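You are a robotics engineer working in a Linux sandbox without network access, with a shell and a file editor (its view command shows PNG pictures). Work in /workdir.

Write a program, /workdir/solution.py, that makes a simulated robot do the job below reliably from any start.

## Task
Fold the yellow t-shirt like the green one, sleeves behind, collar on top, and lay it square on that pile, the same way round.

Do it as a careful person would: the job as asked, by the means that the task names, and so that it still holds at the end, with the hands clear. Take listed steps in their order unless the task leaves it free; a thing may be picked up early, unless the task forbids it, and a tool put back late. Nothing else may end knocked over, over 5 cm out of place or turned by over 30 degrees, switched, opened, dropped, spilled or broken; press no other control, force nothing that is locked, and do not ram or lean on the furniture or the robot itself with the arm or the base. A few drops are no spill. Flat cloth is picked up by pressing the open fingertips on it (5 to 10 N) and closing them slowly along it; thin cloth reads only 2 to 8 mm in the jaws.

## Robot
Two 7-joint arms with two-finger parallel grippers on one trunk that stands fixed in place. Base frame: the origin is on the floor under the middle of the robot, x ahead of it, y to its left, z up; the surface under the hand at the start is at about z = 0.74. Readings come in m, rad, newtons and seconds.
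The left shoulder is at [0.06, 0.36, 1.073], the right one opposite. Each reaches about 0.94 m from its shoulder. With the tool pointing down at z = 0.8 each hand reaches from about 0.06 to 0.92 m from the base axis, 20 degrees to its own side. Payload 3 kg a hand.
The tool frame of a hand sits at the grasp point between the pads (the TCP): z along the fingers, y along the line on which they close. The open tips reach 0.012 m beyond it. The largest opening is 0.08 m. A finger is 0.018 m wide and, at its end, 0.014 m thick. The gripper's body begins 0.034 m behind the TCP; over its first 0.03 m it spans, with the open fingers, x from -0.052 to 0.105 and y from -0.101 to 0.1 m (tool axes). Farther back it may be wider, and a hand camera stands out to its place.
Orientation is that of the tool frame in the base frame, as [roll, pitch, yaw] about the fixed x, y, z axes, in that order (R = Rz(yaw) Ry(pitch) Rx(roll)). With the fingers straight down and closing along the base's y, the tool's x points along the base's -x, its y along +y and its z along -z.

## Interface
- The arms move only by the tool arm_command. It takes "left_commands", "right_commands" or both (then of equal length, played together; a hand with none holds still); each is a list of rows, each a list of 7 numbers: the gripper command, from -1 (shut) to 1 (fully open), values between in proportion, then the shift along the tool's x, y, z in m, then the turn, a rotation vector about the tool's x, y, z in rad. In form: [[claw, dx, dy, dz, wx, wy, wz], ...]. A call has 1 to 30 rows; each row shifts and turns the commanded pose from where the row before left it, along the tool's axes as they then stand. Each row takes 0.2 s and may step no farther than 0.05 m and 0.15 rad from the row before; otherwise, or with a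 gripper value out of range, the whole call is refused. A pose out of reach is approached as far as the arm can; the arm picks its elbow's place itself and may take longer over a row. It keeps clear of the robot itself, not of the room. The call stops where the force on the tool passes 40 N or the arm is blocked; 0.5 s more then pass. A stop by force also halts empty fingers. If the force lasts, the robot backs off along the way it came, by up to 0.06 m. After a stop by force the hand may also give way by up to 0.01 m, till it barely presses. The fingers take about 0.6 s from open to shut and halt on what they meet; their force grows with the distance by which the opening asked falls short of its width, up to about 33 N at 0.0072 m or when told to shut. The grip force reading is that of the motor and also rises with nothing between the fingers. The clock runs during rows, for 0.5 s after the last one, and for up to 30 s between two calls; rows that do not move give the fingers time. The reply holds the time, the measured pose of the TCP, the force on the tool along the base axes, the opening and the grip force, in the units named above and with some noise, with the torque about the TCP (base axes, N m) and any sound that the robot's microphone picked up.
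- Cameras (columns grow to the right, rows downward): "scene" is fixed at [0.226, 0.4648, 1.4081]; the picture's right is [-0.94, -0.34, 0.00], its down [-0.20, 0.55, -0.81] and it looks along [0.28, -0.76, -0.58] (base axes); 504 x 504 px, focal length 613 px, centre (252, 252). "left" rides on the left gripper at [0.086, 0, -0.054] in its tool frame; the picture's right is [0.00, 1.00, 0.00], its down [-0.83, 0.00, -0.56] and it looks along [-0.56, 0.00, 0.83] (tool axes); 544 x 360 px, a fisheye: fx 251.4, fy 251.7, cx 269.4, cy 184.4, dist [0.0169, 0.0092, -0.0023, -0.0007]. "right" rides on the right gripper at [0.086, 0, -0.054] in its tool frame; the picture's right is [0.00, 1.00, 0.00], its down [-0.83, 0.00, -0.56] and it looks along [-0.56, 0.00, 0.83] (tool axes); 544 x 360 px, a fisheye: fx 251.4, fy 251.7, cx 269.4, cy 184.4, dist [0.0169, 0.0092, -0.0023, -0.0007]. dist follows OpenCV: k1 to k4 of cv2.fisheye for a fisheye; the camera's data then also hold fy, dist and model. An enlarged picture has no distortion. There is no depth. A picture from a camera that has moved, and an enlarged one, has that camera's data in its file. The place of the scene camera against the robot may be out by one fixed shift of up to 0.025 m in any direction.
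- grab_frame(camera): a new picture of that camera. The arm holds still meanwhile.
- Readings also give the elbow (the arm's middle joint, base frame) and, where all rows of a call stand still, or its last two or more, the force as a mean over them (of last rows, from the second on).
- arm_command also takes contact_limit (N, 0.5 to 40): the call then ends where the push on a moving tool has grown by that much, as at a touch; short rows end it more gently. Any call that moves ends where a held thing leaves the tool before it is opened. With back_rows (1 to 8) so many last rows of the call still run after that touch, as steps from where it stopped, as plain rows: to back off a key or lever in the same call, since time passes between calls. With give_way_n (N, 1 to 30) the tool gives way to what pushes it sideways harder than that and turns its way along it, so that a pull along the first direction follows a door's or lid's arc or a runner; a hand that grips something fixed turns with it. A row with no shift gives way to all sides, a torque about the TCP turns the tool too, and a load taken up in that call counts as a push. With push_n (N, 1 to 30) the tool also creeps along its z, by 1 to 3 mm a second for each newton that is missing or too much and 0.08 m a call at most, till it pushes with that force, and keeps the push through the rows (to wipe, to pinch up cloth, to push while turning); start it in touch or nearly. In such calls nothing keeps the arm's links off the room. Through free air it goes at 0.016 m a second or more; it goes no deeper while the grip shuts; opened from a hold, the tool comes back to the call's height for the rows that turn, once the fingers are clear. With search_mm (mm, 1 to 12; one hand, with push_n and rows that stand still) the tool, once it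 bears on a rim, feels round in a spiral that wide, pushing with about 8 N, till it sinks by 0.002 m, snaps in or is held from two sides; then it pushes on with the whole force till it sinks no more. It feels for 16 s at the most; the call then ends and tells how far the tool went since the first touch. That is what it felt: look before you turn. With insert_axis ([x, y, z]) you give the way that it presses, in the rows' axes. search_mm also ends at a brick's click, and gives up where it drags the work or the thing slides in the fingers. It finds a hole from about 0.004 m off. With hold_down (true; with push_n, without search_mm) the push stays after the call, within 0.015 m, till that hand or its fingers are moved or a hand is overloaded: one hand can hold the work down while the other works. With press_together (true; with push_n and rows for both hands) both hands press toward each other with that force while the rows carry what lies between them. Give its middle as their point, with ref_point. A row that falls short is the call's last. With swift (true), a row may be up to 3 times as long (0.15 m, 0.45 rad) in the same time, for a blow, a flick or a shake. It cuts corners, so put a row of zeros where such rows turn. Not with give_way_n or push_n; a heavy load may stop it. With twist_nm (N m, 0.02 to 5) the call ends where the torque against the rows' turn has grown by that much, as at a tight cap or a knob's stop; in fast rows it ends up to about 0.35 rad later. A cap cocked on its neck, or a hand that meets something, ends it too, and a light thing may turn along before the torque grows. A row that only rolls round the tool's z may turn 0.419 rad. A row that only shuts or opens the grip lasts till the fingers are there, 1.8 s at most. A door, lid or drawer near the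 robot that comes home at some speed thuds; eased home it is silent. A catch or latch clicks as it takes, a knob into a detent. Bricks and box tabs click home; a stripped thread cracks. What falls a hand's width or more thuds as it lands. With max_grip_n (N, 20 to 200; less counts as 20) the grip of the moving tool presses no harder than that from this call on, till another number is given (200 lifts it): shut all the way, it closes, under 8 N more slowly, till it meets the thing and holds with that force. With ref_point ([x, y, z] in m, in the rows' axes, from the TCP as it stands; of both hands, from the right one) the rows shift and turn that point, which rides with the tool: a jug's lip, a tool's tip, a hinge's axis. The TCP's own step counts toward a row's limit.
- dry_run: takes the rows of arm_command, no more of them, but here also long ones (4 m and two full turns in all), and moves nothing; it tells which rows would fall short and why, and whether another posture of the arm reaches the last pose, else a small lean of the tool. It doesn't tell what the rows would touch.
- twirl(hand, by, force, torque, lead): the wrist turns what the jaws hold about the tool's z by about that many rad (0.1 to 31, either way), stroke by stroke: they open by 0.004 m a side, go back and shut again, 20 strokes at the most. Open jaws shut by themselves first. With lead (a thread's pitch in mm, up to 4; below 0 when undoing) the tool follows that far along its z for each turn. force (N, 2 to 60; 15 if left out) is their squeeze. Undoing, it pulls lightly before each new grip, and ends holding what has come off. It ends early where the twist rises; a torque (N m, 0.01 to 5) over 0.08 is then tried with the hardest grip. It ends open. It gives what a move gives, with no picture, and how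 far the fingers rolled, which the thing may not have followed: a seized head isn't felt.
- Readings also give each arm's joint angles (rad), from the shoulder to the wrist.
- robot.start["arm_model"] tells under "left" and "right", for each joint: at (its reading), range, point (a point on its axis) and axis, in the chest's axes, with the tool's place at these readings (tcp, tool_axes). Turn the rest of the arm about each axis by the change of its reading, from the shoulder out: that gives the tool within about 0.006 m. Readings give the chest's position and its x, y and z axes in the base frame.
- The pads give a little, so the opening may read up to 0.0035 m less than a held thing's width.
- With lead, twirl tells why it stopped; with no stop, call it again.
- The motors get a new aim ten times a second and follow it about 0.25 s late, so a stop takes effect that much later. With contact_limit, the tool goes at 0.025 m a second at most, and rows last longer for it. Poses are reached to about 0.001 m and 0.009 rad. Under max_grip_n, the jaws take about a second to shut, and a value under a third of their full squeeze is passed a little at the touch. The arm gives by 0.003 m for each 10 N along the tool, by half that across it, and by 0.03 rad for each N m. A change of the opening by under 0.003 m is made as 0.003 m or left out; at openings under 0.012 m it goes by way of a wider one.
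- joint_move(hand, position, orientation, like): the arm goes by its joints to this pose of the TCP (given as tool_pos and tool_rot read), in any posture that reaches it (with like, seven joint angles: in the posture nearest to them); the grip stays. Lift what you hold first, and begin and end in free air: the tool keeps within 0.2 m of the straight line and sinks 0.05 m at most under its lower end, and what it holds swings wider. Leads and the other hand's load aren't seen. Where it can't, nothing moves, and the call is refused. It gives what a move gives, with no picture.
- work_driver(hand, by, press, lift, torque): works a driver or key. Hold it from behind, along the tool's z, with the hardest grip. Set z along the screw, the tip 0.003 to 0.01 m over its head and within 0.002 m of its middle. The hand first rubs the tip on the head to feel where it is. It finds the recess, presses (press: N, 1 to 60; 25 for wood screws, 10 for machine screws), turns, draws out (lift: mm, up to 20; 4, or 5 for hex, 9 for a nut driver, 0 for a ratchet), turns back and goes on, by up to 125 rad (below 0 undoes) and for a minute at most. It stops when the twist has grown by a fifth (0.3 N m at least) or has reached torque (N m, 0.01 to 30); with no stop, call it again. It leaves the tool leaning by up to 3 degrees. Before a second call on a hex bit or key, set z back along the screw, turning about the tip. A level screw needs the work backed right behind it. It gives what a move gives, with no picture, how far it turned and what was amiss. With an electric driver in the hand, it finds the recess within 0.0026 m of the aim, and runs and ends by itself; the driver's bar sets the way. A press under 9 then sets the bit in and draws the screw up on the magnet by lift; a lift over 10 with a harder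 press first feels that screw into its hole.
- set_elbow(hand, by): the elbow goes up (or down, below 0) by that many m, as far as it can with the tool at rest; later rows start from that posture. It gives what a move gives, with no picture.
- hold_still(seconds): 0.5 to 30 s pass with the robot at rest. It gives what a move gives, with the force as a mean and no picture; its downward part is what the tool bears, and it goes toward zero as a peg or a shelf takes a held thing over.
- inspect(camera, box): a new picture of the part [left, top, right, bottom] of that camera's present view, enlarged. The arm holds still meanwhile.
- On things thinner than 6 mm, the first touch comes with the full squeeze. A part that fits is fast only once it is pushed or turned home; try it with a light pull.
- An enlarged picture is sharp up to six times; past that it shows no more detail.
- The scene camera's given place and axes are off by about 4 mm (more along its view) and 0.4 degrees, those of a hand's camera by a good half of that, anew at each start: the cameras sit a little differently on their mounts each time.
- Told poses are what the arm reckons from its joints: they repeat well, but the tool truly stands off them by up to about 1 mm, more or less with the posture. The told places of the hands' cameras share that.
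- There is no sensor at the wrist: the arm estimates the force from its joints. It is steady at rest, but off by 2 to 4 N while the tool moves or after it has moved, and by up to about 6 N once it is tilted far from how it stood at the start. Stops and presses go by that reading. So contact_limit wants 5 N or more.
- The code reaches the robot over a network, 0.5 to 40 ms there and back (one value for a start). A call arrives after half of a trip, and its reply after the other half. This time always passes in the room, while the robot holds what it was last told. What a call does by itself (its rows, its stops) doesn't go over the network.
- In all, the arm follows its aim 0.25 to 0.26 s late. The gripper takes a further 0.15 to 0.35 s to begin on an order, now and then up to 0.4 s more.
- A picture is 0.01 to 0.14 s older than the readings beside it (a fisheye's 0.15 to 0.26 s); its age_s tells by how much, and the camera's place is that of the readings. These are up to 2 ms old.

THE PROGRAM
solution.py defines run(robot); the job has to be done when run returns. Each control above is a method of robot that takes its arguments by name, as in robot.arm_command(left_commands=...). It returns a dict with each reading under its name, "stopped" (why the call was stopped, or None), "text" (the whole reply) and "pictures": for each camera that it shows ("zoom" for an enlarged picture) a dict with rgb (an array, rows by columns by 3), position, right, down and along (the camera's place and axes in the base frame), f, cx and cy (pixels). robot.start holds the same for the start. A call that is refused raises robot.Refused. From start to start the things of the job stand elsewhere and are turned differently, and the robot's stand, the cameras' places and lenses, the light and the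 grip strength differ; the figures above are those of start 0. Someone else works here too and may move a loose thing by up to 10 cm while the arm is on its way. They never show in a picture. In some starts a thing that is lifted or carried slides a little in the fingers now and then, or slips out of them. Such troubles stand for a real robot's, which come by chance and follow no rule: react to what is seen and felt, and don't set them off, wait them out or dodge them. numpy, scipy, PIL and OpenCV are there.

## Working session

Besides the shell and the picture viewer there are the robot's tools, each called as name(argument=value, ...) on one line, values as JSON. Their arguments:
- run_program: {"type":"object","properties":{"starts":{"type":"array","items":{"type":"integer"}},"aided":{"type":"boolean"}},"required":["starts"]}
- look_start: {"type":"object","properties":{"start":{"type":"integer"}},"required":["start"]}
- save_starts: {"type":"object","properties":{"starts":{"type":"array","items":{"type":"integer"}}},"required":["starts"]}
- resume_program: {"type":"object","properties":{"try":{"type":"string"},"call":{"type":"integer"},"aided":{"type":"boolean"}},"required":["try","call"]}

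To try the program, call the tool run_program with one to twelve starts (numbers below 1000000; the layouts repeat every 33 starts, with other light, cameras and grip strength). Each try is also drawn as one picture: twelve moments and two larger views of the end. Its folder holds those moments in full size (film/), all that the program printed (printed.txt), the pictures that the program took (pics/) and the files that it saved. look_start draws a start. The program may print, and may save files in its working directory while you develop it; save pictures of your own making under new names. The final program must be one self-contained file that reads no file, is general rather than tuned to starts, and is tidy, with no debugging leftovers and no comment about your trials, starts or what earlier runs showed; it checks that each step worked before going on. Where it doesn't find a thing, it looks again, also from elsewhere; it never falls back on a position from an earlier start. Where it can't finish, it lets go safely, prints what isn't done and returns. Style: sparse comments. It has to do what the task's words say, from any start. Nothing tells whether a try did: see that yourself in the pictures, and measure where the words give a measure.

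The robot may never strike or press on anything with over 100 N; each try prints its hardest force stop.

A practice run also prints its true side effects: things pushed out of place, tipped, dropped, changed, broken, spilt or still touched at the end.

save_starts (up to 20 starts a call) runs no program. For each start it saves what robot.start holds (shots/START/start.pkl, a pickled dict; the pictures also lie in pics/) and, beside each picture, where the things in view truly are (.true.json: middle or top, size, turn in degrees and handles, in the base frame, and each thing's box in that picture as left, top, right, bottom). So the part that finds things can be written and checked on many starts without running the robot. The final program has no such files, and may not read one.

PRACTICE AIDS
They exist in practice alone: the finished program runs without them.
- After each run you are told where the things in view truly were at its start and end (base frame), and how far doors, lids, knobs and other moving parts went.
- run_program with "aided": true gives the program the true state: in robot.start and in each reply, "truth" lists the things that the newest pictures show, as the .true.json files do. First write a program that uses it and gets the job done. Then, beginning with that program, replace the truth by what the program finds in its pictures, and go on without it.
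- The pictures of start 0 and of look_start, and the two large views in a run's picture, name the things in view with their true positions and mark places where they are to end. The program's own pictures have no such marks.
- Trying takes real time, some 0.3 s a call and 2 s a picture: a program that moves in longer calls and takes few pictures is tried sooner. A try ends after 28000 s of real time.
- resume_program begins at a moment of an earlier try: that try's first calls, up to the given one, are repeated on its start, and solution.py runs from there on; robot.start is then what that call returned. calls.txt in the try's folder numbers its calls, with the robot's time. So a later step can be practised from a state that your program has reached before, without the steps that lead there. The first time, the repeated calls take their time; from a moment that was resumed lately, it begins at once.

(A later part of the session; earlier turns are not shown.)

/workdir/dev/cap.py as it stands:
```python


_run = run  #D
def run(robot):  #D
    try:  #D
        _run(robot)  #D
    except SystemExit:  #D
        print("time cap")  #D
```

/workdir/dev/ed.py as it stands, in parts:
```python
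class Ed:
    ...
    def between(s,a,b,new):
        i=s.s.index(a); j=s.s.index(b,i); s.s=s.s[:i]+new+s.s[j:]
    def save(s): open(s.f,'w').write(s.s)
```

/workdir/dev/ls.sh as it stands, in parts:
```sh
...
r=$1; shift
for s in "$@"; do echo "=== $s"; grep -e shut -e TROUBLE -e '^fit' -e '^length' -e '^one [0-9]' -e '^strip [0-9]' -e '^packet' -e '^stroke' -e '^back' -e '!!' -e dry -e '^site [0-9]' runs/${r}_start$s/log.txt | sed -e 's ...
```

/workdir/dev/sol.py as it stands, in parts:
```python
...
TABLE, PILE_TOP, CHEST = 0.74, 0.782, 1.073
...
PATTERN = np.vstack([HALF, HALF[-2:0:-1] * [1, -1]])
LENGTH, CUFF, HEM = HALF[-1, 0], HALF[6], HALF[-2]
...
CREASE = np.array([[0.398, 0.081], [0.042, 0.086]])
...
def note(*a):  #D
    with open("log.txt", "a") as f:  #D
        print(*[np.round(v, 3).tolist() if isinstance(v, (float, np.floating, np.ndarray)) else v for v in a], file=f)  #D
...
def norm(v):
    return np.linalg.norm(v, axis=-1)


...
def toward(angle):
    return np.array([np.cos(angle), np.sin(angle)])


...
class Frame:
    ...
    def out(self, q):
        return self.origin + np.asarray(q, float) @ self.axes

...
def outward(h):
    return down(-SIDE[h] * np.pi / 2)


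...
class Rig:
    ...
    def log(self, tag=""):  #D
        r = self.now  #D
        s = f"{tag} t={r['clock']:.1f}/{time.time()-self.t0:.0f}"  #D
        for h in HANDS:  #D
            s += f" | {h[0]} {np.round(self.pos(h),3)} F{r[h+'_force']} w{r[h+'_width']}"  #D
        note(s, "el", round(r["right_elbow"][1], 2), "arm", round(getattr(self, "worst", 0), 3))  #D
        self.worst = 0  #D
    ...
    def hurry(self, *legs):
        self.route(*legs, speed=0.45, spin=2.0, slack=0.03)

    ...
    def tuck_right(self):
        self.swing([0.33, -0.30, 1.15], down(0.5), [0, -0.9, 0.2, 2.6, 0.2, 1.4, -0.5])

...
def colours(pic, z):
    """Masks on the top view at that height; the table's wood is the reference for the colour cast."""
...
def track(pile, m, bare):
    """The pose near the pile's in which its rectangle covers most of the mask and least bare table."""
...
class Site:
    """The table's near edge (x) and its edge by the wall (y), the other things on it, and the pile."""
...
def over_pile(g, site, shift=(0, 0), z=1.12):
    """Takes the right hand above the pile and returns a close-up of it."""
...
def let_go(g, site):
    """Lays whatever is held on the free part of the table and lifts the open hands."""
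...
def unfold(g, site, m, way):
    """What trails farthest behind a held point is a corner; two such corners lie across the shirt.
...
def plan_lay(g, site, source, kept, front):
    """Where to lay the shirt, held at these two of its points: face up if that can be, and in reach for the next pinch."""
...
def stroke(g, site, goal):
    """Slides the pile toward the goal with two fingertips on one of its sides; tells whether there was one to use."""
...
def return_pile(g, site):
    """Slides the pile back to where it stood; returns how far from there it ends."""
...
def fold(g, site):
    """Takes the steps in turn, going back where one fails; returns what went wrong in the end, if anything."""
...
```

```bash
cd /workdir; for s in 105 114 116; do echo == $s; grep -B7 -A5 TROUBLE runs/041_start$s/log.txt | sed -e 's/ F\[[^]]*\]//g' -e 's/\[ /[/g; s/  */ /g' | cut -c1-230; done; echo == 125; tail -42 runs/041_start125/log.txt | sed -e 's/\[ /[/g; s/  */ /g' | cut -c1-200
```

```text
== 105
 pile [0.519, -0.361] 11.79 [0.215, 0.178] notch [0.009, -0.001]
pile [0.524, -0.36] 11.79 wall -0.534 0.11800000071525574 []
goal [0.524, -0.225] strain 0.132
stroke [0.525, -0.474] [-0.006, 1.0] 0.135 -78.21
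 swing [1.541, 0.579, -1.438, 2.506, 0.658, 0.639, 0.948]
 down t=273.6/2511 | l [0.529 0.345 1.17 ] w0.0796 | r [0.526 -0.474 0.765] w0.0696 el -0.23 arm -0.475
 slid t=279.9/2525 | l [0.529 0.345 1.17 ] w0.0796 | r [0.523 -0.333 0.765] w0.0696 el -0.16 arm -0.375
TROUBLE joint_move was refused: it found no way there; nothing moved
 swivel -0.016 2 0.038 [0.482, -0.208, -0.318, 2.257, 0.578, 1.63, -0.171]
strip t=304.8/2559 | l [0.539 0.356 1.172] w0.0796 | r [0.538 0.018 1.17 ] w0.0796 el -0.28 arm -0.55
 neck 0.039 0.005
strip 0.59 [0.537, -0.041] 89.48 widths [0.165, 0.157, 0.161, 0.163, 0.173] bare/stray cm2 0.0 0.0
 swing [0.035, -0.192, 0.323, 2.145, 0.066, 1.178, 1.827]
== 114
 spots [[0.238, -0.058], [0.238, 0.056]]
 near t=205.3/1630 | l [0.593 0.219 0.759] w0.0635 | r [0.479 0.219 0.758] w0.0639 el -0.09 arm -0.21
 shut* t=215.6/1807 | l [0.593 0.219 0.759] w0.007 | r [0.479 0.219 0.758] w0.0089 el -0.09 arm -0.178
 hung t=219.1/1875 | l [0.596 0.07 1.017] w0.0069 | r [0.479 0.068 1.016] w0.0059 el -0.25 arm -0.356
 turned t=221.9/1925 | l [0.558 0.055 1.12 ] w0.0066 | r [0.553 -0.062 1.12 ] w0.0059 el -0.32 arm -0.435
 track 0.702 0.506 -0.212 -2.855 was [0.505, -0.204] -2.855
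 upper t=230.4/2070 | l [0.423 -0.136 0.812] w0.0067 | r [0.416 -0.262 0.813] w0.0059 el -0.29 arm -0.453
TROUBLE withdrawing
 swivel 0.016 2 0.051 [0.363, -0.112, -0.103, 2.838, 0.361, 0.391, -1.592]
 swing [0.012, -0.942, 0.147, 2.637, 0.122, 1.438, -0.412]
 swing [0.012, -0.941, 0.147, 2.635, 0.122, 1.44, -0.415]
 swing [-0.031, -0.248, 0.412, 1.984, 0.099, 1.386, 1.852]
packet edges [[0.003, -0.005], [0.007, -0.006]] size [-0.002, 0.002] sticking 0.01 bare/green 0.0 0.0
== 116
fit top 0.798 [0.512, -0.102] 45.094 hem 0.252 1.374 off [-0.149, -0.018] area 0.098 bare/stray [399.0, 1.0] front True smooth False
 hold (0, 0.07) [[0.057, 0.135], [0.059, -0.135]]
 plan 0.083 [[0.355, 0.105], [0.403, -0.165]] -0.376 10.0 True
 near t=66.8/607 | l [0.456 0.034 0.755] w0.0358 | r [0.649 -0.155 0.755] w0.0366 el -0.32 arm -0.447
 shut* t=73.7/666 | l [0.457 0.034 0.755] w0.0037 | r [0.65 -0.154 0.755] w0.0024 el -0.32 arm -0.44
 hung t=78.4/718 | l [0.55 0.172 1.202] w0.0036 | r [0.597 -0.095 1.201] w0.0024 el -0.32 arm -0.431
 laid t=84.2/780 | l [0.364 0.106 0.763] w0.0034 | r [0.412 -0.164 0.762] w0.0022 el -0.18 arm -0.332
TROUBLE the right arm would meet the wall
 swivel -0.029 2 0.051 [1.087, -0.22, -0.702, 2.859, -0.871, 0.264, -0.546]
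 swivel -0.024 2 0.041 [0.613, -0.222, -0.25, 2.902, -0.415, 0.281, -0.997]
 swing [0.016, -0.937, 0.145, 2.635, 0.117, 1.44, -0.414]
 swing [0.017, -0.939, 0.145, 2.635, 0.117, 1.44, -0.412]
flat t=106.9/835 | l [0.563 0.173 1.171] w0.0795 | r [0.563 -0.168 1.171] w0.08 el -0.34 arm -0.577
== 125
one t=134.4/1227 | l [0.605 0.285 1.17 ] F[0.9, 1.9, 0.6] w0.0795 | r [0.607 -0.052 1.17 ] F[0.6, 0.1, 0.1] w0.0799 el -0.29 arm -0.399
 neck 0.039 -0.004
one 0.62 [0.523, -0.108] 89.616 sides [0.083, 0.083, 0.082, 0.082, 0.085] bare/stray cm2 0.0 1.04
 near t=138.5/1243 | l [0.608 0.288 0.755] F[1.5, -0.4, 5.8] w0.0359 | r [0.614 -0.067 0.755] F[-1.1, 0.0, 4.1] w0.0363 el -0.23 arm -0.368
 shut* t=146.2/1351 | l [0.608 0.288 0.755] F[-0.3, 0.6, 6.2] w0.003 | r [0.614 -0.066 0.755] F[-0.3, 2.6, 5.8] w0.0037 el -0.23 arm -0.345
 up t=149.0/1390 | l [0.471 0.291 0.896] F[2.2, 1.0, -0.4] w0.0022 | r [0.455 -0.072 0.909] F[2.0, 1.6, -0.8] w0.0033 el -0.3 arm -0.405
 tucked t=151.5/1423 | l [0.606 0.292 0.762] F[2.2, 0.5, -0.2] w0.0022 | r [0.605 -0.071 0.762] F[-1.1, -2.0, 0.2] w0.0033 el -0.24 arm -0.357
strip t=155.5/1447 | l [0.524 0.279 1.17 ] F[1.2, -0.4, -1.6] w0.0799 | r [0.525 -0.06 1.169] F[0.3, -0.6, -0.5] w0.0799 el -0.32 arm -0.43
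 neck 0.031 0.005
strip 0.598 [0.533, -0.116] 91.052 widths [0.171, 0.167, 0.164, 0.163, 0.163] bare/stray cm2 0.0 0.0
 swing [-0.031, -0.482, -0.035, 2.428, -0.016, 1.201, 1.438]
 pile [0.456, -0.439] 8.492 [0.214, 0.178] notch [0.008, -0.001]
pile [0.461, -0.439] 8.492 wall -0.636 0.1080000028014183 []
goal [0.461, -0.319] strain 0.109
stroke [0.461, -0.551] [0.002, 1.0] 0.12 -81.508
 swing [1.527, 0.632, -1.599, 2.665, 0.822, 0.613, 0.649]
 down t=168.8/1464 | l [0.524 0.279 1.17 ] F[0.2, 1.1, -1.8] w0.0799 | r [0.461 -0.552 0.764] F[-1.2, 0.4, 1.7] w0.0699 el -0.26 arm -0.515
 slid t=174.4/1476 | l [0.524 0.279 1.17 ] F[0.7, 0.9, -0.4] w0.0799 | r [0.46 -0.426 0.764] F[-0.9, -2.4, -0.4] w0.0699 el -0.2 arm -0.421
 swing [-0.002, -0.464, 0.197, 2.405, 0.098, 1.192, 1.641]
 pile [0.446, -0.321] 12.622 [0.215, 0.177] notch [0.009, -0.001]
pile [0.451, -0.32] 12.622 wall -0.636 0.09000000357627869 []
goal [0.451, -0.32] strain 0.0
strip t=183.1/1495 | l [0.529 0.279 1.171] F[0.4, 1.6, -1.4] w0.0799 | r [0.528 -0.06 1.169] F[0.5, 0.8, 0.0] w0.0799 el -0.32 arm -0.463
 neck 0.031 0.001
strip 0.594 [0.533, -0.117] 91.105 widths [0.171, 0.167, 0.163, 0.163, 0.163] bare/stray cm2 0.0 0.0
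 spots [[0.238, -0.056], [0.238, 0.058]]
 near t=188.1/1513 | l [0.585 0.123 0.758] F[2.2, -0.5, 1.1] w0.064 | r [0.471 0.121 0.759] F[2.0, -2.6, 6.2] w0.064 el -0.13 arm -0.272
 shut* t=191.8/1570 | l [0.584 0.122 0.757] F[1.5, 2.0, 6.0] w0.0041 | r [0.471 0.122 0.759] F[2.9, -0.5, 6.0] w0.0078 el -0.13 arm -0.225
 hung t=194.7/1622 | l [0.59 -0.028 1.018] F[1.8, 0.5, -2.3] w0.0041 | r [0.473 -0.031 1.017] F[1.4, 0.1, 0.2] w0.0074 el -0.32 arm -0.428
 turned t=198.1/1689 | l [0.537 -0.063 1.12 ] F[0.8, 0.1, -1.3] w0.0041 | r [0.562 -0.176 1.12 ] F[-0.6, 1.8, 0.9] w0.0067 el -0.36 arm -0.482
 track 0.693 0.458 -0.324 12.622 was [0.451, -0.32] 12.622
 upper t=205.9/1819 | l [0.354 -0.278 0.811] F[2.5, -1.1, -0.1] w0.0041 | r [0.381 -0.4 0.813] F[2.1, 2.0, 1.6] w0.0067 el -0.34 arm -0.521
 swing [-0.024, -0.513, 0.201, 2.239, 0.098, 1.407, 1.639]
packet edges [[-0.005, -0.003], [-0.0, 0.021]] size [-0.008, 0.02] sticking 0.012 bare/green 0.0 0.0
stroke [0.443, -0.207] [0.07, -0.998] 0.119 -77.378
 down t=225.2/1887 | l [0.48 0.25 1.2 ] F[1.0, 1.0, 0.0] w0.0799 | r [0.443 -0.207 0.758] F[0.8, -0.4, -0.5] w0.0703 el -0.13 arm -0.579
 slid t=230.7/1995 | l [0.481 0.25 1.2 ] F[0.5, 1.9, 0.0] w0.0799 | r [0.452 -0.332 0.758] F[-0.6, 0.7, -1.1] w0.0703 el -0.17 arm -0.392
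 swing [-0.021, -0.501, -0.04, 2.239, -0.019, 1.405, 1.45]
 track 0.833 0.472 -0.442 4.622 was [0.46, -0.439] 12.622
back [0.472, -0.442] home [0.461, -0.439] []
 swing [0.017, -0.937, 0.145, 2.635, 0.117, 1.438, -0.412]
end t=241.4/2022 | l [0.4 0.3 1.2] F[1.3, 0.9, -0.5] w0.0799 | r [0.33 -0.3 1.15] F[-0.6, 0.5, 0.4] w0.0799 el -0.35 arm -0.516
```

```bash
cd /workdir; python3 -m dev.sv 6 310 041_start125 041_start114 041_start113; cat runs/041_start117/calls.txt | sed -n 95,135p | cut -c1-150
```

```text
95 125.3 s dry_run
96 129.4 s arm_command
97 129.4 s grab_frame
98 129.5 s inspect
99 129.7 s dry_run
100 131.0 s arm_command
101 131.1 s dry_run
102 133.0 s arm_command
103 135.4 s arm_command
104 135.4 s dry_run
105 139.9 s arm_command
106 140.0 s dry_run
107 144.5 s arm_command
108 144.5 s dry_run
109 147.0 s arm_command
110 147.1 s dry_run
111 148.8 s arm_command
112 148.8 s grab_frame
113 148.8 s grab_frame
114 149.0 s inspect
115 149.0 s inspect
116 149.7 s dry_run
117 149.7 s dry_run
118 151.3 s arm_command
119 151.4 s dry_run
120 153.3 s arm_command
121 165.1 s arm_command
122 165.1 s dry_run
123 169.2 s arm_command
124 169.3 s dry_run
125 173.4 s arm_command
126 173.4 s dry_run
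127 175.9 s arm_command
128 176.0 s dry_run
129 177.7 s arm_command
130 177.7 s grab_frame
131 177.8 s grab_frame
132 177.9 s inspect
133 178.0 s inspect
134 178.6 s dry_run
135 178.6 s dry_run
```

View /workdir/dev/m1.png

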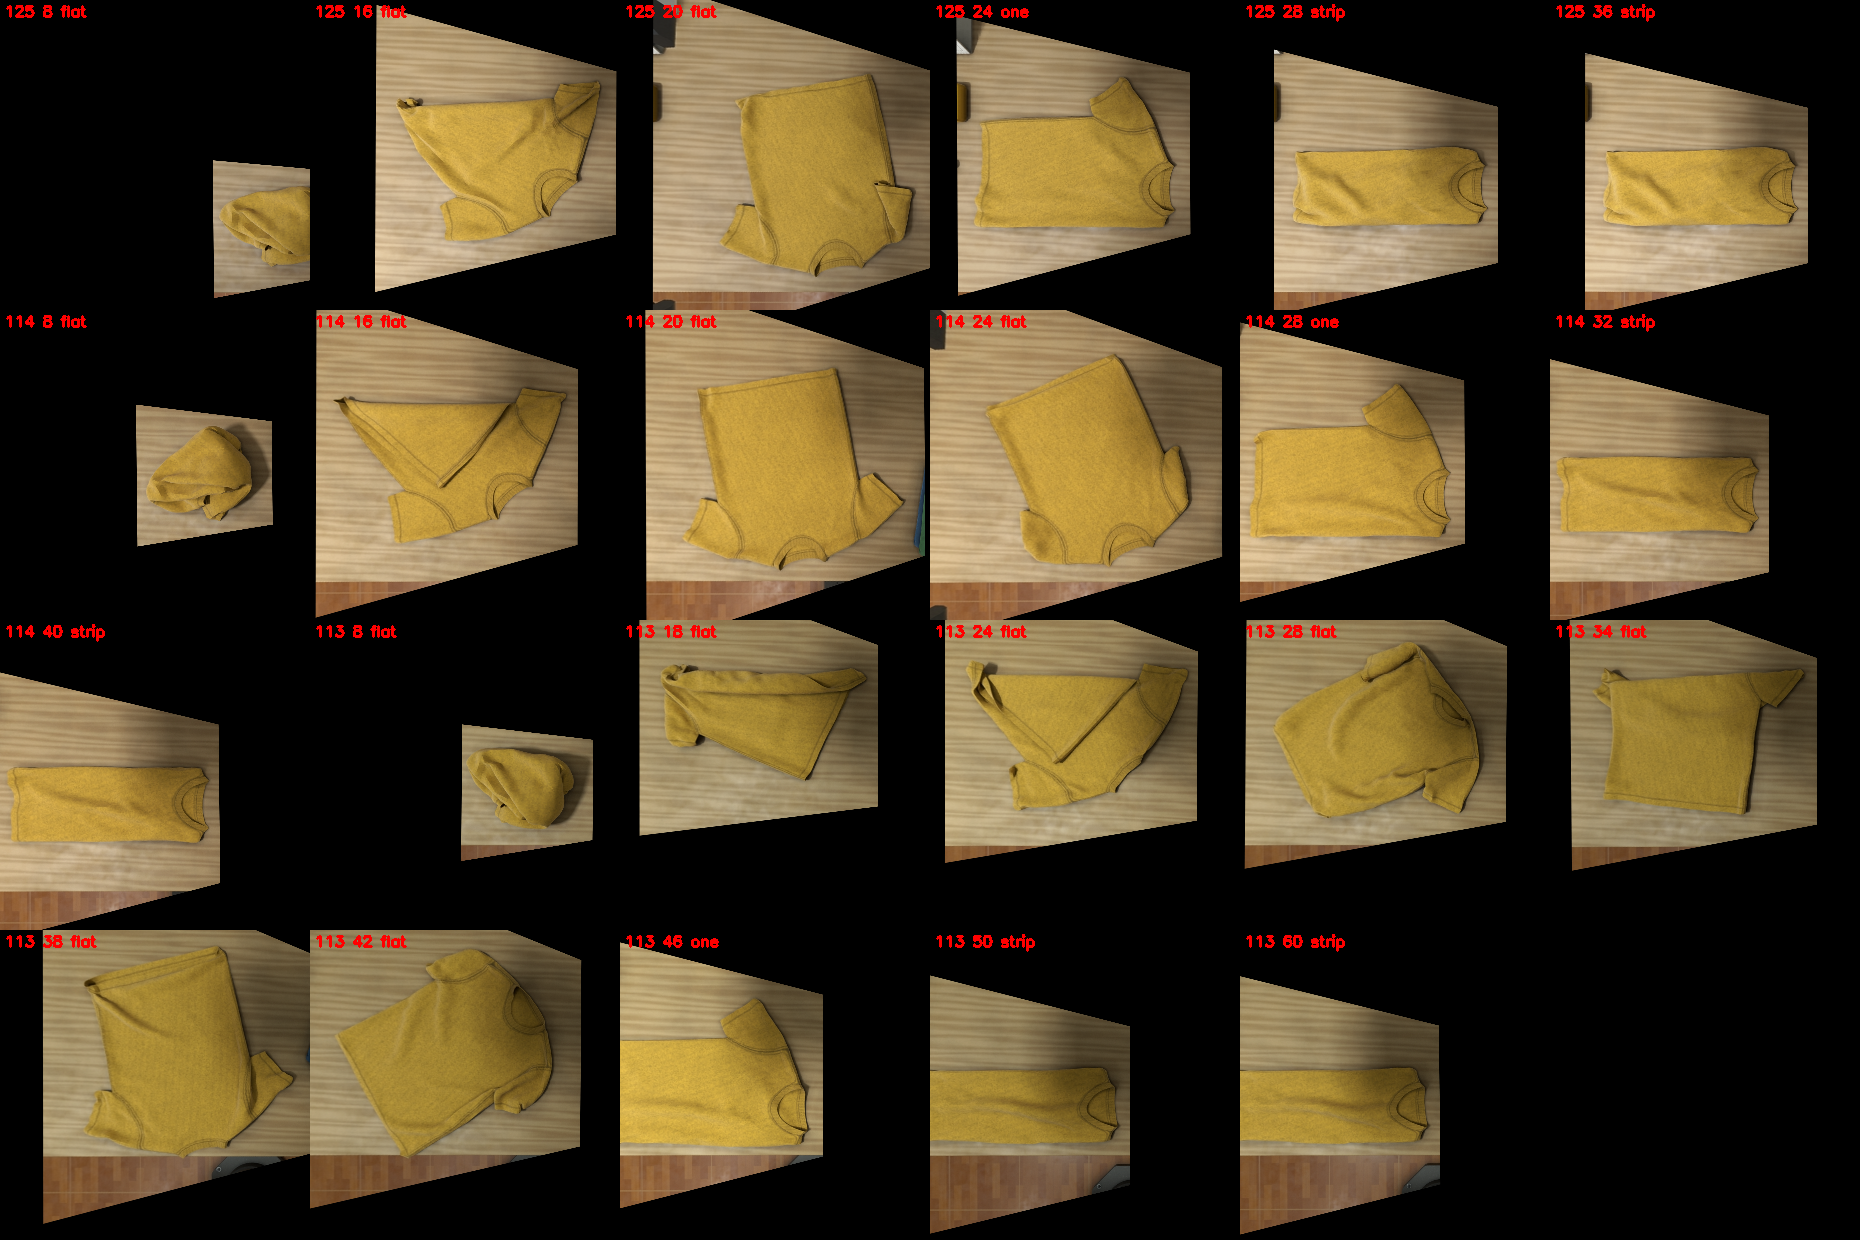

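View /workdir/runs/041_start125/film.png

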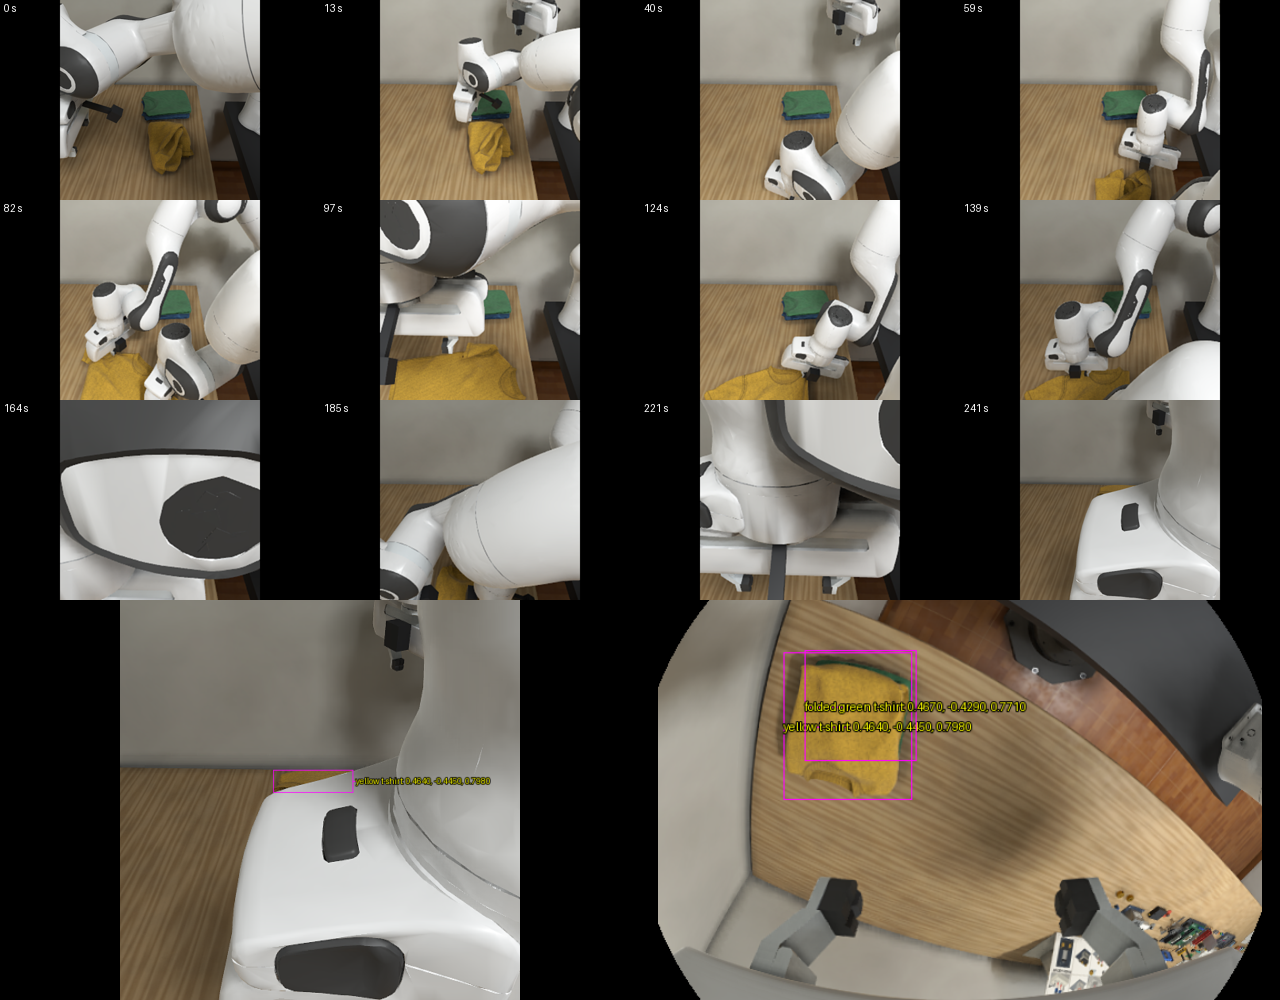

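```bash
cd /workdir; for d in runs/033_* runs/041_*; do echo -n "${d#runs/} "; grep -A3 '^  spots' $d/log.txt | grep -E 'shut|hung' | tail -2 | grep -o 'w0\.[0-9]*' | tr '\n' ' '; grep -E '^  upper' $d/log.txt | tail -1| grep -o 'w0\.[0-9]*' | tr '\n' ' '; grep '^packet edges' $d/log.txt | tail -1 | cut -c13-110; echo; done | grep -v '^$'; cat dev/ed.py; cat dev/rigid3.py
```

```text
033_start100 w0.0073 w0.0075 w0.0073 w0.0073 w0.007 w0.007  [[-0.002, 0.006], [0.012, 0.006]] size [0.004, 0.018] sticking 0.01 bare/green 0.0 0.0
033_start101 w0.0062 w0.0073 w0.0062 w0.0073 w0.0056 w0.007  [[-0.009, 0.011], [0.013, 0.008]] size [0.002, 0.02] sticking 0.012 bare/green 0.0 0.0
033_start103 w0.007 w0.0068 w0.0068 w0.0065 w0.0065 w0.0062  [[0.003, 0.002], [0.009, -0.0]] size [0.005, 0.009] sticking 0.01 bare/green 0.0 0.0
033_start104 w0.0063 w0.007 w0.0063 w0.0068 w0.0051 w0.0067  [[-0.003, 0.005], [0.014, 0.004]] size [0.002, 0.018] sticking 0.016 bare/green 0.0 0.0
033_start106 w0.0073 w0.0073 w0.0069 w0.0073 w0.0069 w0.0069  [[0.0, 0.007], [0.017, 0.004]] size [0.007, 0.021] sticking 0.02 bare/green 0.0 0.0
033_start108 w0.0079 w0.0074 w0.0074 w0.0073 w0.007 w0.007  [[-0.003, -0.0], [0.005, 0.008]] size [-0.003, 0.012] sticking 0.011 bare/green 0.0 0.0
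033_start109 w0.008 w0.007 w0.0077 w0.0065 w0.0075 w0.0065  [[-0.001, 0.004], [-0.002, 0.006]] size [0.003, 0.004] sticking 0.009 bare/green 0.0 0.0
033_start111 w0.0073 w0.0076 w0.007 w0.0073  [[-0.005, 0.002], [0.001, 0.007]] size [-0.003, 0.008] sticking 0.011 bare/green 0.0 0.0
033_start115 w0.0042 w0.0048 w0.0042 w0.0048 w0.0039 w0.0039  [[0.008, -0.0], [0.019, -0.004]] size [0.008, 0.015] sticking 0.013 bare/green 0.0 0.0
033_start120 w0.0068 w0.007 w0.0067 w0.0068 w0.0065 w0.0068  [[-0.002, 0.01], [0.002, 0.013]] size [0.008, 0.014] sticking 0.011 bare/green 0.0 1.8
033_start122 w0.0067 w0.007 w0.0062 w0.007 w0.006 w0.0067  [[-0.001, 0.005], [0.004, 0.018]] size [0.004, 0.021] sticking 0.013 bare/green 0.0 0.0
033_start99 w0.0078 w0.007 w0.0074 w0.007 w0.007 w0.0067  [[-0.01, 0.002], [-0.006, 0.005]] size [-0.008, -0.001] sticking 0.007 bare/green 0.0 0.0
041_start105 w0.0075 w0.0076 w0.0069 w0.0072 w0.0069 w0.007  [[-0.0, -0.001], [-0.002, 0.007]] size [-0.001, 0.004] sticking 0.008 bare/green 0.0 0.0
041_start107 w0.0063 w0.0068 w0.0053 w0.0067  [[-0.002, -0.001], [0.002, -0.007]] size [-0.002, -0.005] sticking 0.006 bare/green 0.0 0.0
041_start110 w0.0068 w0.0048 w0.0066 w0.0048 w0.0047 w0.0046  [[0.005, 0.006], [-0.001, 0.008]] size [0.011, 0.007] sticking 0.01 bare/green 0.0 0.0
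041_start112 w0.0064 w0.0062 w0.0062 w0.0062 w0.0062 w0.0056  [[0.005, 0.006], [0.006, 0.002]] size [0.011, 0.008] sticking 0.009 bare/green 0.0 0.0
041_start113 w0.0072 w0.0074 w0.0072 w0.0074 w0.0068 w0.0067  [[0.003, 0.001], [0.006, -0.005]] size [0.005, 0.001] sticking 0.009 bare/green 0.0 0.0
041_start114 w0.007 w0.0089 w0.0069 w0.0059 w0.0067 w0.0059  [[0.003, -0.005], [0.007, -0.006]] size [-0.002, 0.002] sticking 0.01 bare/green 0.0 0.0
041_start116 w0.0078 w0.0076 w0.0073 w0.0073  [[-0.003, 0.001], [0.004, -0.009]] size [-0.002, -0.005] sticking 0.004 bare/green 0.0 0.0
041_start117 
041_start121 w0.0065 w0.0083 w0.0065 w0.0083 w0.0065 w0.0079  [[0.007, -0.001], [0.003, 0.0]] size [0.005, 0.003] sticking 0.01 bare/green 0.0 0.0
041_start124 w0.0062 w0.0062 w0.0062 w0.0062 w0.0059 w0.0062  [[-0.001, 0.005], [0.008, 0.005]] size [0.003, 0.014] sticking 0.009 bare/green 0.0 0.0
041_start125 w0.0041 w0.0078 w0.0041 w0.0074 w0.0041 w0.0067  [[-0.005, -0.003], [-0.0, 0.021]] size [-0.008, 0.02] sticking 0.012 bare/green 0.0 0.0
041_start131 w0.0073 w0.007 w0.0073 w0.007 w0.007 w0.007  [[0.007, 0.003], [0.012, -0.009]] size [0.01, 0.003] sticking 0.007 bare/green 0.0 0.0
class Ed:
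    def __init__(s,f='/workdir/dev/sol.py'): s.f=f; s.s=open(f).read()
    def rep(s,a,b,cnt=1):
        assert s.s.count(a)>=1,a
        s.s=s.s.replace(a,b,cnt)
    def between(s,a,b,new):
        i=s.s.index(a); j=s.s.index(b,i); s.s=s.s[:i]+new+s.s[j:]
    def save(s): open(s.f,'w').write(s.s)


def run(robot):
    global TABLE, view, neckline, plan_lay, check_hold, pinch, PILE_TOP, nip, pinch_crease
    g = Rig(robot)
    site = Site(g)
    find_pile(g, site)
    st = {}
    TABLE, PILE_TOP = 0.82, 0.862
    check_hold = lambda *a: None
    pinch_pose.__defaults__ = (BITE, TABLE)
    def view(g, site, tag=""):
        x, y = site.shirt
        y = np.clip(y, site.wall + 0.38, 0.25)
        g.hurry({h: ([np.clip(x, 0.48, 0.62), y + SIDE[h] * 0.17, 1.17], outward(h), 1.0) for h in HANDS})
        g.untwist()
        return filled(st["F"].out(st["pat"])), []
    def neckline(pics, F, z=0):
        return 0.0 if st["front"] and not st.get("turned") else None
    real_plan = plan_lay
    def plan_lay(g, site, source, kept, front):
        P, length, angle, up = r = real_plan(g, site, source, kept, front)
        held = kept * [1, 1 if up == front else -1]
        st["F"] = Frame(P[0] - held[0] @ Frame([0, 0], angle).axes, angle)
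        st["front"] = up
        bad = st["script"].pop(0) if st["script"] else ""
        st["turned"] = bad == "flop"
        st["pat"] = np.c_[PATTERN[:, 0].clip(0.055), PATTERN[:, 1]] if bad == "flop" else PATTERN
        if bad == "curl":
            st["pat"] = np.c_[PATTERN[:, 0] + 0.014 * ((PATTERN[:, 1] > 0.06) & (PATTERN[:, 0] < 0.1)), PATTERN[:, 1]]
        return r
    def pinch(g, spots, width=BITE, top=0):
        top = TABLE + 0.002
        g.hurry({h: ([*p, top + 0.12], R, -0.1) for h, (p, R) in spots.items()})
        g.route({h: ([*p, top + 0.014],) for h, (p, R) in spots.items()}, slack=0.03)
        g.log("  pinch")
        return True
    def pinch_crease(g, spots):
        pinch(g, spots)
        return np.array([g.pos(h)[:2] for h in HANDS])
    x, y = np.clip(site.edge + 0.42, 0.74, 0.83), min((site.low + site.high) / 2, site.low + 0.32)
    for k, front, script in ((1, True, []), (-1, False, []), (1, False, ['flop', 'curl'])):
        try:
            site.shirt = np.array([0.5, 0.1])
            g.hurry({h: ([0.5, y + SIDE[h] * 0.23, 0.9], outward(h), 1.0) for h in HANDS})
            spread(g, site)
            F = Frame([0, 0], k * 0.72)
            pat = np.vstack([HALF[:10], HALF[6:0:-1] * [1, -1]]) * [1, k]
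            F = Frame(np.array([x, y]) - F.out(np.array([[0.436, 0.159 * k], [0.138, -0.243 * k]])).mean(0), F.angle)
            st.update(F=F, pat=pat, front=front, turned=False, script=script); note('=====', k, front, script)
            spots = flatten(g, site, range(6))
            tuck_near_side(g, site, spots)
            continue
            st.update(F=Frame([max(0.44, site.edge + 0.03) + FOLD, strip_place(site)], np.pi / 2), pat=folded(1))
            tuck_far_side(g, site)
            st.update(pat=folded(1, -1))
            if front:
                continue
            def nip(g, spots, width, top):
                pinch(g, spots)
                g.now["left_width"] = g.now["right_width"] = 0.007
            real, site.pile = site.pile, Frame(pile_goal(site), site.pile.angle)
            F, P = take_middle(g, site)
            lift_strip(g, site, F, P)
            TABLE, PILE_TOP = 0.74, 0.79
            g.route(*laying(site.pile), speed=0.2, slack=0.03)
            g.log("legs")
            note(g.now["left_joint angles"], g.now["right_joint angles"])
            release(g, HANDS, -0.032 * site.pile.axis)
            g.hurry({"left": (g.pos("left") + [0.05, 0.25, 0.2],), "right": (g.pos("right") + [0.08, 0.04, 0.15],)})
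            over_pile(g, site, z=1.2)
        except Trouble as e:
            note("TROUBLE", e)
            let_go(g, site)
    g.log("end")
```

```bash
cd /workdir; cat > dev/t14.py <<'EOF'
import numpy as np, types, sys
import dev.sol as S
from dev.sol import *
S.note=lambda *a: print(*[np.round(v,3).tolist() if isinstance(v,(float,np.floating,np.ndarray)) else v for v in a])
class G:
    def possible(self,*a): return True
for edge,pile,high in ((0.518,([0.754,-0.383],-8),0.392),(0.48,([0.72,-0.383],-8),0.392),(0.438,([0.607,-0.38],-10),0.46)):
    site=Site.__new__(Site); site.edge=edge; site.high=high; site.pile=Frame(pile[0],np.radians(pile[1])); site.wall=-0.6
    print('edge',edge)
    for name,kept in (('sh',np.array([[0.06,0.137],[0.06,-0.137]])),('hem',np.array([[0.423,0.14],[0.423,-0.14]]))):
        for front in (True,False):
            print(name,'left holds +t, front',front,end=' ')
            P,length,angle,up=plan_lay(G(),site,None,kept,front)
            held=kept*[1,1 if up==front else -1]
            F=Frame([0,0],angle); F=Frame(P[0]-F.out(held[0]),angle)
            print('      crease',F.out(CREASE).round(3).tolist(),'minx',F.out(PATTERN)[:,0].min().round(3))
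EOF
python3 -m dev.t14
```

```text
edge 0.518
sh left holds +t, front True Traceback (most recent call last):
  File "<frozen runpy>", line 203, in _run_module_as_main
  File "<frozen runpy>", line 88, in _run_code
  File "/workdir/dev/t14.py", line 13, in <module>
    P,length,angle,up=plan_lay(G(),site,None,kept,front)
                      ~~~~~~~~^^^^^^^^^^^^^^^^^^^^^^^^^^
  File "/workdir/dev/sol.py", line 981, in plan_lay
    best = next((option for option in options[:14] if g.possible(*sum(lay_path(site, source, *option[1:3]), []))), options[0])
  File "/workdir/dev/sol.py", line 981, in <genexpr>
    best = next((option for option in options[:14] if g.possible(*sum(lay_path(site, source, *option[1:3]), []))), options[0])
                                                                      ~~~~~~~~^^^^^^^^^^^^^^^^^^^^^^^^^^^^
  File "/workdir/dev/sol.py", line 792, in lay_path
    centre, facing, gap = stance(start)
                          ~~~~~~^^^^^^^
  File "/workdir/dev/sol.py", line 166, in stance
    return P.mean(0), heading(perp(P[1] - P[0])), norm(P[0] - P[1])
           ^^^^^^
AttributeError: 'NoneType' object has no attribute 'mean'
```

```bash
cd /workdir; sed -i 's/site,None,kept/site,np.array([[0.6,0.1],[0.6,-0.1]]),kept/' dev/t14.py; python3 -m dev.t14
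```

```text
edge 0.518
sh left holds +t, front True   plan 1.937 [[0.88, 0.157], [0.88, -0.117]] 0.376 180.0 False
      crease [[0.542, -0.061], [0.898, -0.066]] minx 0.504
sh left holds +t, front False   plan 0.621 [[0.844, -0.017], [0.575, -0.065]] 0.376 100.0 True
      crease [[0.571, 0.278], [0.628, -0.074]] minx 0.457
hem left holds +t, front True   plan 1.389 [[0.576, 0.201], [0.851, 0.152]] 0.423 80.0 True
      crease [[0.629, 0.166], [0.563, -0.184]] minx 0.425
hem left holds +t, front False   plan 1.309 [[0.784, 0.401], [0.509, 0.352]] -0.423 100.0 True
      crease [[0.571, 0.338], [0.628, -0.014]] minx 0.457
edge 0.48
sh left holds +t, front True   plan 1.17 [[0.88, 0.157], [0.88, -0.117]] 0.376 180.0 False
      crease [[0.542, -0.061], [0.898, -0.066]] minx 0.504
sh left holds +t, front False   plan 0.422 [[0.824, -0.037], [0.555, -0.085]] 0.376 100.0 True
      crease [[0.551, 0.258], [0.608, -0.094]] minx 0.437
hem left holds +t, front True   plan 1.047 [[0.536, 0.181], [0.811, 0.132]] 0.423 80.0 True
      crease [[0.589, 0.146], [0.523, -0.204]] minx 0.385
hem left holds +t, front False   plan 0.817 [[0.744, 0.401], [0.469, 0.352]] -0.423 100.0 True
      crease [[0.531, 0.338], [0.588, -0.014]] minx 0.417
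edge 0.438
sh left holds +t, front True   plan 1.091 [[0.86, 0.157], [0.86, -0.117]] 0.376 180.0 False
      crease [[0.522, -0.061], [0.878, -0.066]] minx 0.484
sh left holds +t, front False   plan 0.262 [[0.848, 0.023], [0.591, -0.07]] 0.376 110.0 True
      crease [[0.528, 0.266], [0.645, -0.07]] minx 0.441
hem left holds +t, front True   plan 0.619 [[0.832, 0.211], [0.881, -0.064]] 0.423 10.0 True
      crease [[0.818, 0.149], [0.466, 0.092]] minx 0.431
hem left holds +t, front False   plan 0.333 [[0.724, 0.401], [0.449, 0.352]] -0.423 100.0 True
      crease [[0.511, 0.338], [0.568, -0.014]] minx 0.397
```

```bash
cd /workdir; grep -n -B8 -A3 -i refus runs/041_start105/calls.txt | head -30; awk '$2>272 && $2<292' runs/041_start105/calls.txt; cat > dev/p20.py <<'EOF'
from dev.ed import Ed
e=Ed()
e.rep('''BITE = 0.036''','''AHEAD = 0.89  # the greatest x at which both hands lay cloth down
BITE = 0.036''')
e.rep('''        for part, F, Q in grips if len(holds) < 6 else []:
''','''        # A corner that has hung free lies nearest to the robot.
        way = toward(3.5 if fanned else 2.1 * attempt - 0.1)
        if hem_open and site.edge > AHEAD - LENGTH and hem.axis[0] * (1 if front else -1) > 0.7:
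            # Held so and laid face up, the shirt would overhang the table; the left hand takes the other side.
            grips, way = [], toward(3.9)
        for part, F, Q in grips if len(holds) < 6 else []:
''')
e.rep('''            # A corner that has hung free lies nearest to the robot.
            laid, fanned, holds = None, unfold(g, site, m, toward(3.5 if fanned else 2.1 * attempt - 0.1)), []
''','''            laid, fanned, holds = None, unfold(g, site, m, way), []
''')
e.between('''def return_pile(g, site):''','''# ---------------------------------------------------------------- onto the pile''','''def return_pile(g, site):
    """Slides the pile back to where it stood; returns how far from there it ends."""
    if site.home is None:
        return 0.0
    seen = True
    for _ in range(6):
        try:
            if seen and (norm(site.home.origin - site.pile.origin) < 0.022 or not stroke(g, site, site.home.origin)):
                break
            top = colours(over_pile(g, site, z=1.2), PILE_TOP + 0.01)
            site.pile, seen = track(site.pile, top["green"] | top["yellow"], top["wood"]) or site.pile, True
            note("back", site.pile.origin, "home", site.home.origin)  #D
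        except Trouble:
            note("TROUBLE returning")  #D
            seen = False
            let_go(g, site)
    return norm(site.home.origin - site.pile.origin)


''')
e.between('''    problem = fold(g, site)''','''    g.log("end")''','''    problem = fold(g, site)
    off = return_pile(g, site)
    try:
        g.tuck_right()
        g.hurry({"left": ([0.4, 0.3, 1.2], outward("left"), 1.0), "right": (None, None, 1.0)})
    except Trouble:
        let_go(g, site)
    if off > 0.04:
        print(f"Not done: the pile is {100 * off:.0f} cm from where it stood.")
''')
e.save()
EOF
python3 -m dev.p20; cp dev/sol.py dev/sol_v8.py; cat dev/sol.py dev/cap.py > solution.py; python3 -c "import solution"; sed -n '/^def flatten/,/would not lie/p' dev/sol.py; sed -n '/^def run/,$p' dev/sol.py
```

```text
192 273.6 s arm_command
193 273.7 s dry_run
194 279.9 s arm_command
195 279.9 s dry_run
196 280.7 s arm_command
197 280.7 s dry_run
198 282.3 s arm_command
199 282.4 s dry_run
200 283.5 s arm_command
201 283.5 s dry_run
202 284.5 s arm_command
203 284.5 s dry_run
204 286.0 s arm_command
205 286.0 s dry_run
206 287.8 s arm_command
207 287.8 s dry_run
208 289.4 s arm_command
209 289.4 s dry_run
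210 291.1 s arm_command
211 291.1 s dry_run
def flatten(g, site, tries):
    """Gets the shirt flat and face up; returns the pinches on its near fold line."""
    laid, fanned, holds = None, False, []
    for attempt in tries:
        m, pics = view(g, site, "flat")
        top, top_fit = fit_pattern(m, TOP, laid and laid[0])
        angle = top.angle if top_fit > 0.6 or not (laid or fanned) else laid[0] if laid else np.pi
        hem, hem_fit = fit_pattern(m, BOTTOM, angle)
        neck = neckline(pics, top)
        front = neck is not None or TOP in holds and laid[1] and (top_fit < 0.6 or holds[-1] == TOP)
        off = top.into(hem.out([LENGTH, 0])) - [LENGTH, 0]
        hem_open = hem_fit > 0.42 and abs(wrap(hem.angle - angle)) < 0.4 and area(m) > 0.095
        aligned = hem_open and abs(wrap(hem.angle - top.angle)) < 0.15 and (np.abs(off) < [0.05, 0.04]).all()
        # A collar that has hung free cannot be turned in, though the sleeves may be.
        top_open = top_fit > (0.4 if aligned and holds[-1:] == [BOTTOM] else 0.53)
        smooth = max(abs(sag(m, top, t)) for t in (0.07, 0.085, 0.1)) < 0.01 and misfit(m, top.out(PATTERN))[0] < 0.015
        note("fit top", top_fit, top.origin, np.degrees(top.angle), "hem", hem_fit, np.degrees(hem.angle), "off", off, "area", area(m), "bare/stray", 1e4 * np.array(misfit(m, top.out(PATTERN))).round(4), "front", front, "smooth", smooth)  #D
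        if aligned and top_open and smooth and neck is not None and top.axis[1] > 0:
            spots = line_spots(site, np.array([hem.out(CREASE[0]), top.out(CREASE[1] + [0, neck])]))
            if spots:
                return spots
        grips = []
        if top_open or top_fit > 0.42 and neck is not None and area(m) > 0.11:
            grips.append((TOP, top, shoulder_spots(m, top, 0.135 if front else 0.12)))
        if hem_open:
            grips.insert(0 if holds[-1:] == [TOP] else 1, (BOTTOM, hem, hem_spots(m, hem)))
        # A corner that has hung free lies nearest to the robot.
        way = toward(3.5 if fanned else 2.1 * attempt - 0.1)
        if hem_open and site.edge > AHEAD - LENGTH and hem.axis[0] * (1 if front else -1) > 0.7:
            # Held so and laid face up, the shirt would overhang the table; the left hand takes the other side.
            grips, way = [], toward(3.9)
        for part, F, Q in grips if len(holds) < 6 else []:
            note("  hold", part, Q)  #D
            laid = hold_and_lay(g, site, F, Q, front)
            if laid:
                fanned, holds = False, holds + [part]
                break
        else:
            laid, fanned, holds = None, unfold(g, site, m, way), []
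    raise Trouble("the shirt would not lie flat")
def run(robot):
    g = Rig(robot)
    try:
        site = Site(g)
        find_pile(g, site)
    except Trouble as why:
        print(f"Not done, nothing was touched: {why}.")
        return
    problem = fold(g, site)
    off = return_pile(g, site)
    try:
        g.tuck_right()
        g.hurry({"left": ([0.4, 0.3, 1.2], outward("left"), 1.0), "right": (None, None, 1.0)})
    except Trouble:
        let_go(g, site)
    if off > 0.04:
        print(f"Not done: the pile is {100 * off:.0f} cm from where it stood.")
    g.log("end")  #D
    print(f"Not done: the shirt is not folded on the pile: {problem}." if problem else "The shirt lies folded on the pile.")
```

resume_program(try="041_start117", call=129)

```text
start 117: the program ran to its end; ended at 1136 s after 688 calls; force stops 1, the hardest at 40 N; side effects: small tee is still touched; picture: runs/042_start117/film.png
truly, at the start (base frame, m): yellow t-shirt middle [0.766, -0.124, 0.77], its own corners (two of the hem, then the upper outer ends) [[0.734, -0.106, 0.741], [0.754, -0.051, 0.742], [0.729, -0.084, 0.763], [0.799, -0.13, 0.741]], the middle of its top edge [0.811, -0.067, 0.743], 21% lying open; folded green t-shirt middle [0.75, -0.384, 0.771], turned -100.0 degrees; folded blue t-shirt middle [0.76, -0.387, 0.75], turned -102.0 degrees
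truly, at the end (base frame, m): yellow t-shirt middle [0.737, 0.096, 0.75], its own corners (two of the hem, then the upper outer ends) [[0.82, -0.155, 0.753], [0.615, 0.048, 0.759], [0.832, 0.276, 0.748], [0.573, -0.012, 0.748]], the middle of its top edge [0.675, 0.224, 0.742], 46% lying open; scrap tray middle [0.968, 0.425, 0.751], turned -90.0 degrees; folded blue t-shirt middle [0.76, -0.387, 0.75], turned -102.0 degrees; folded green t-shirt middle [0.75, -0.384, 0.771], turned -100.0 degrees
time cap
```

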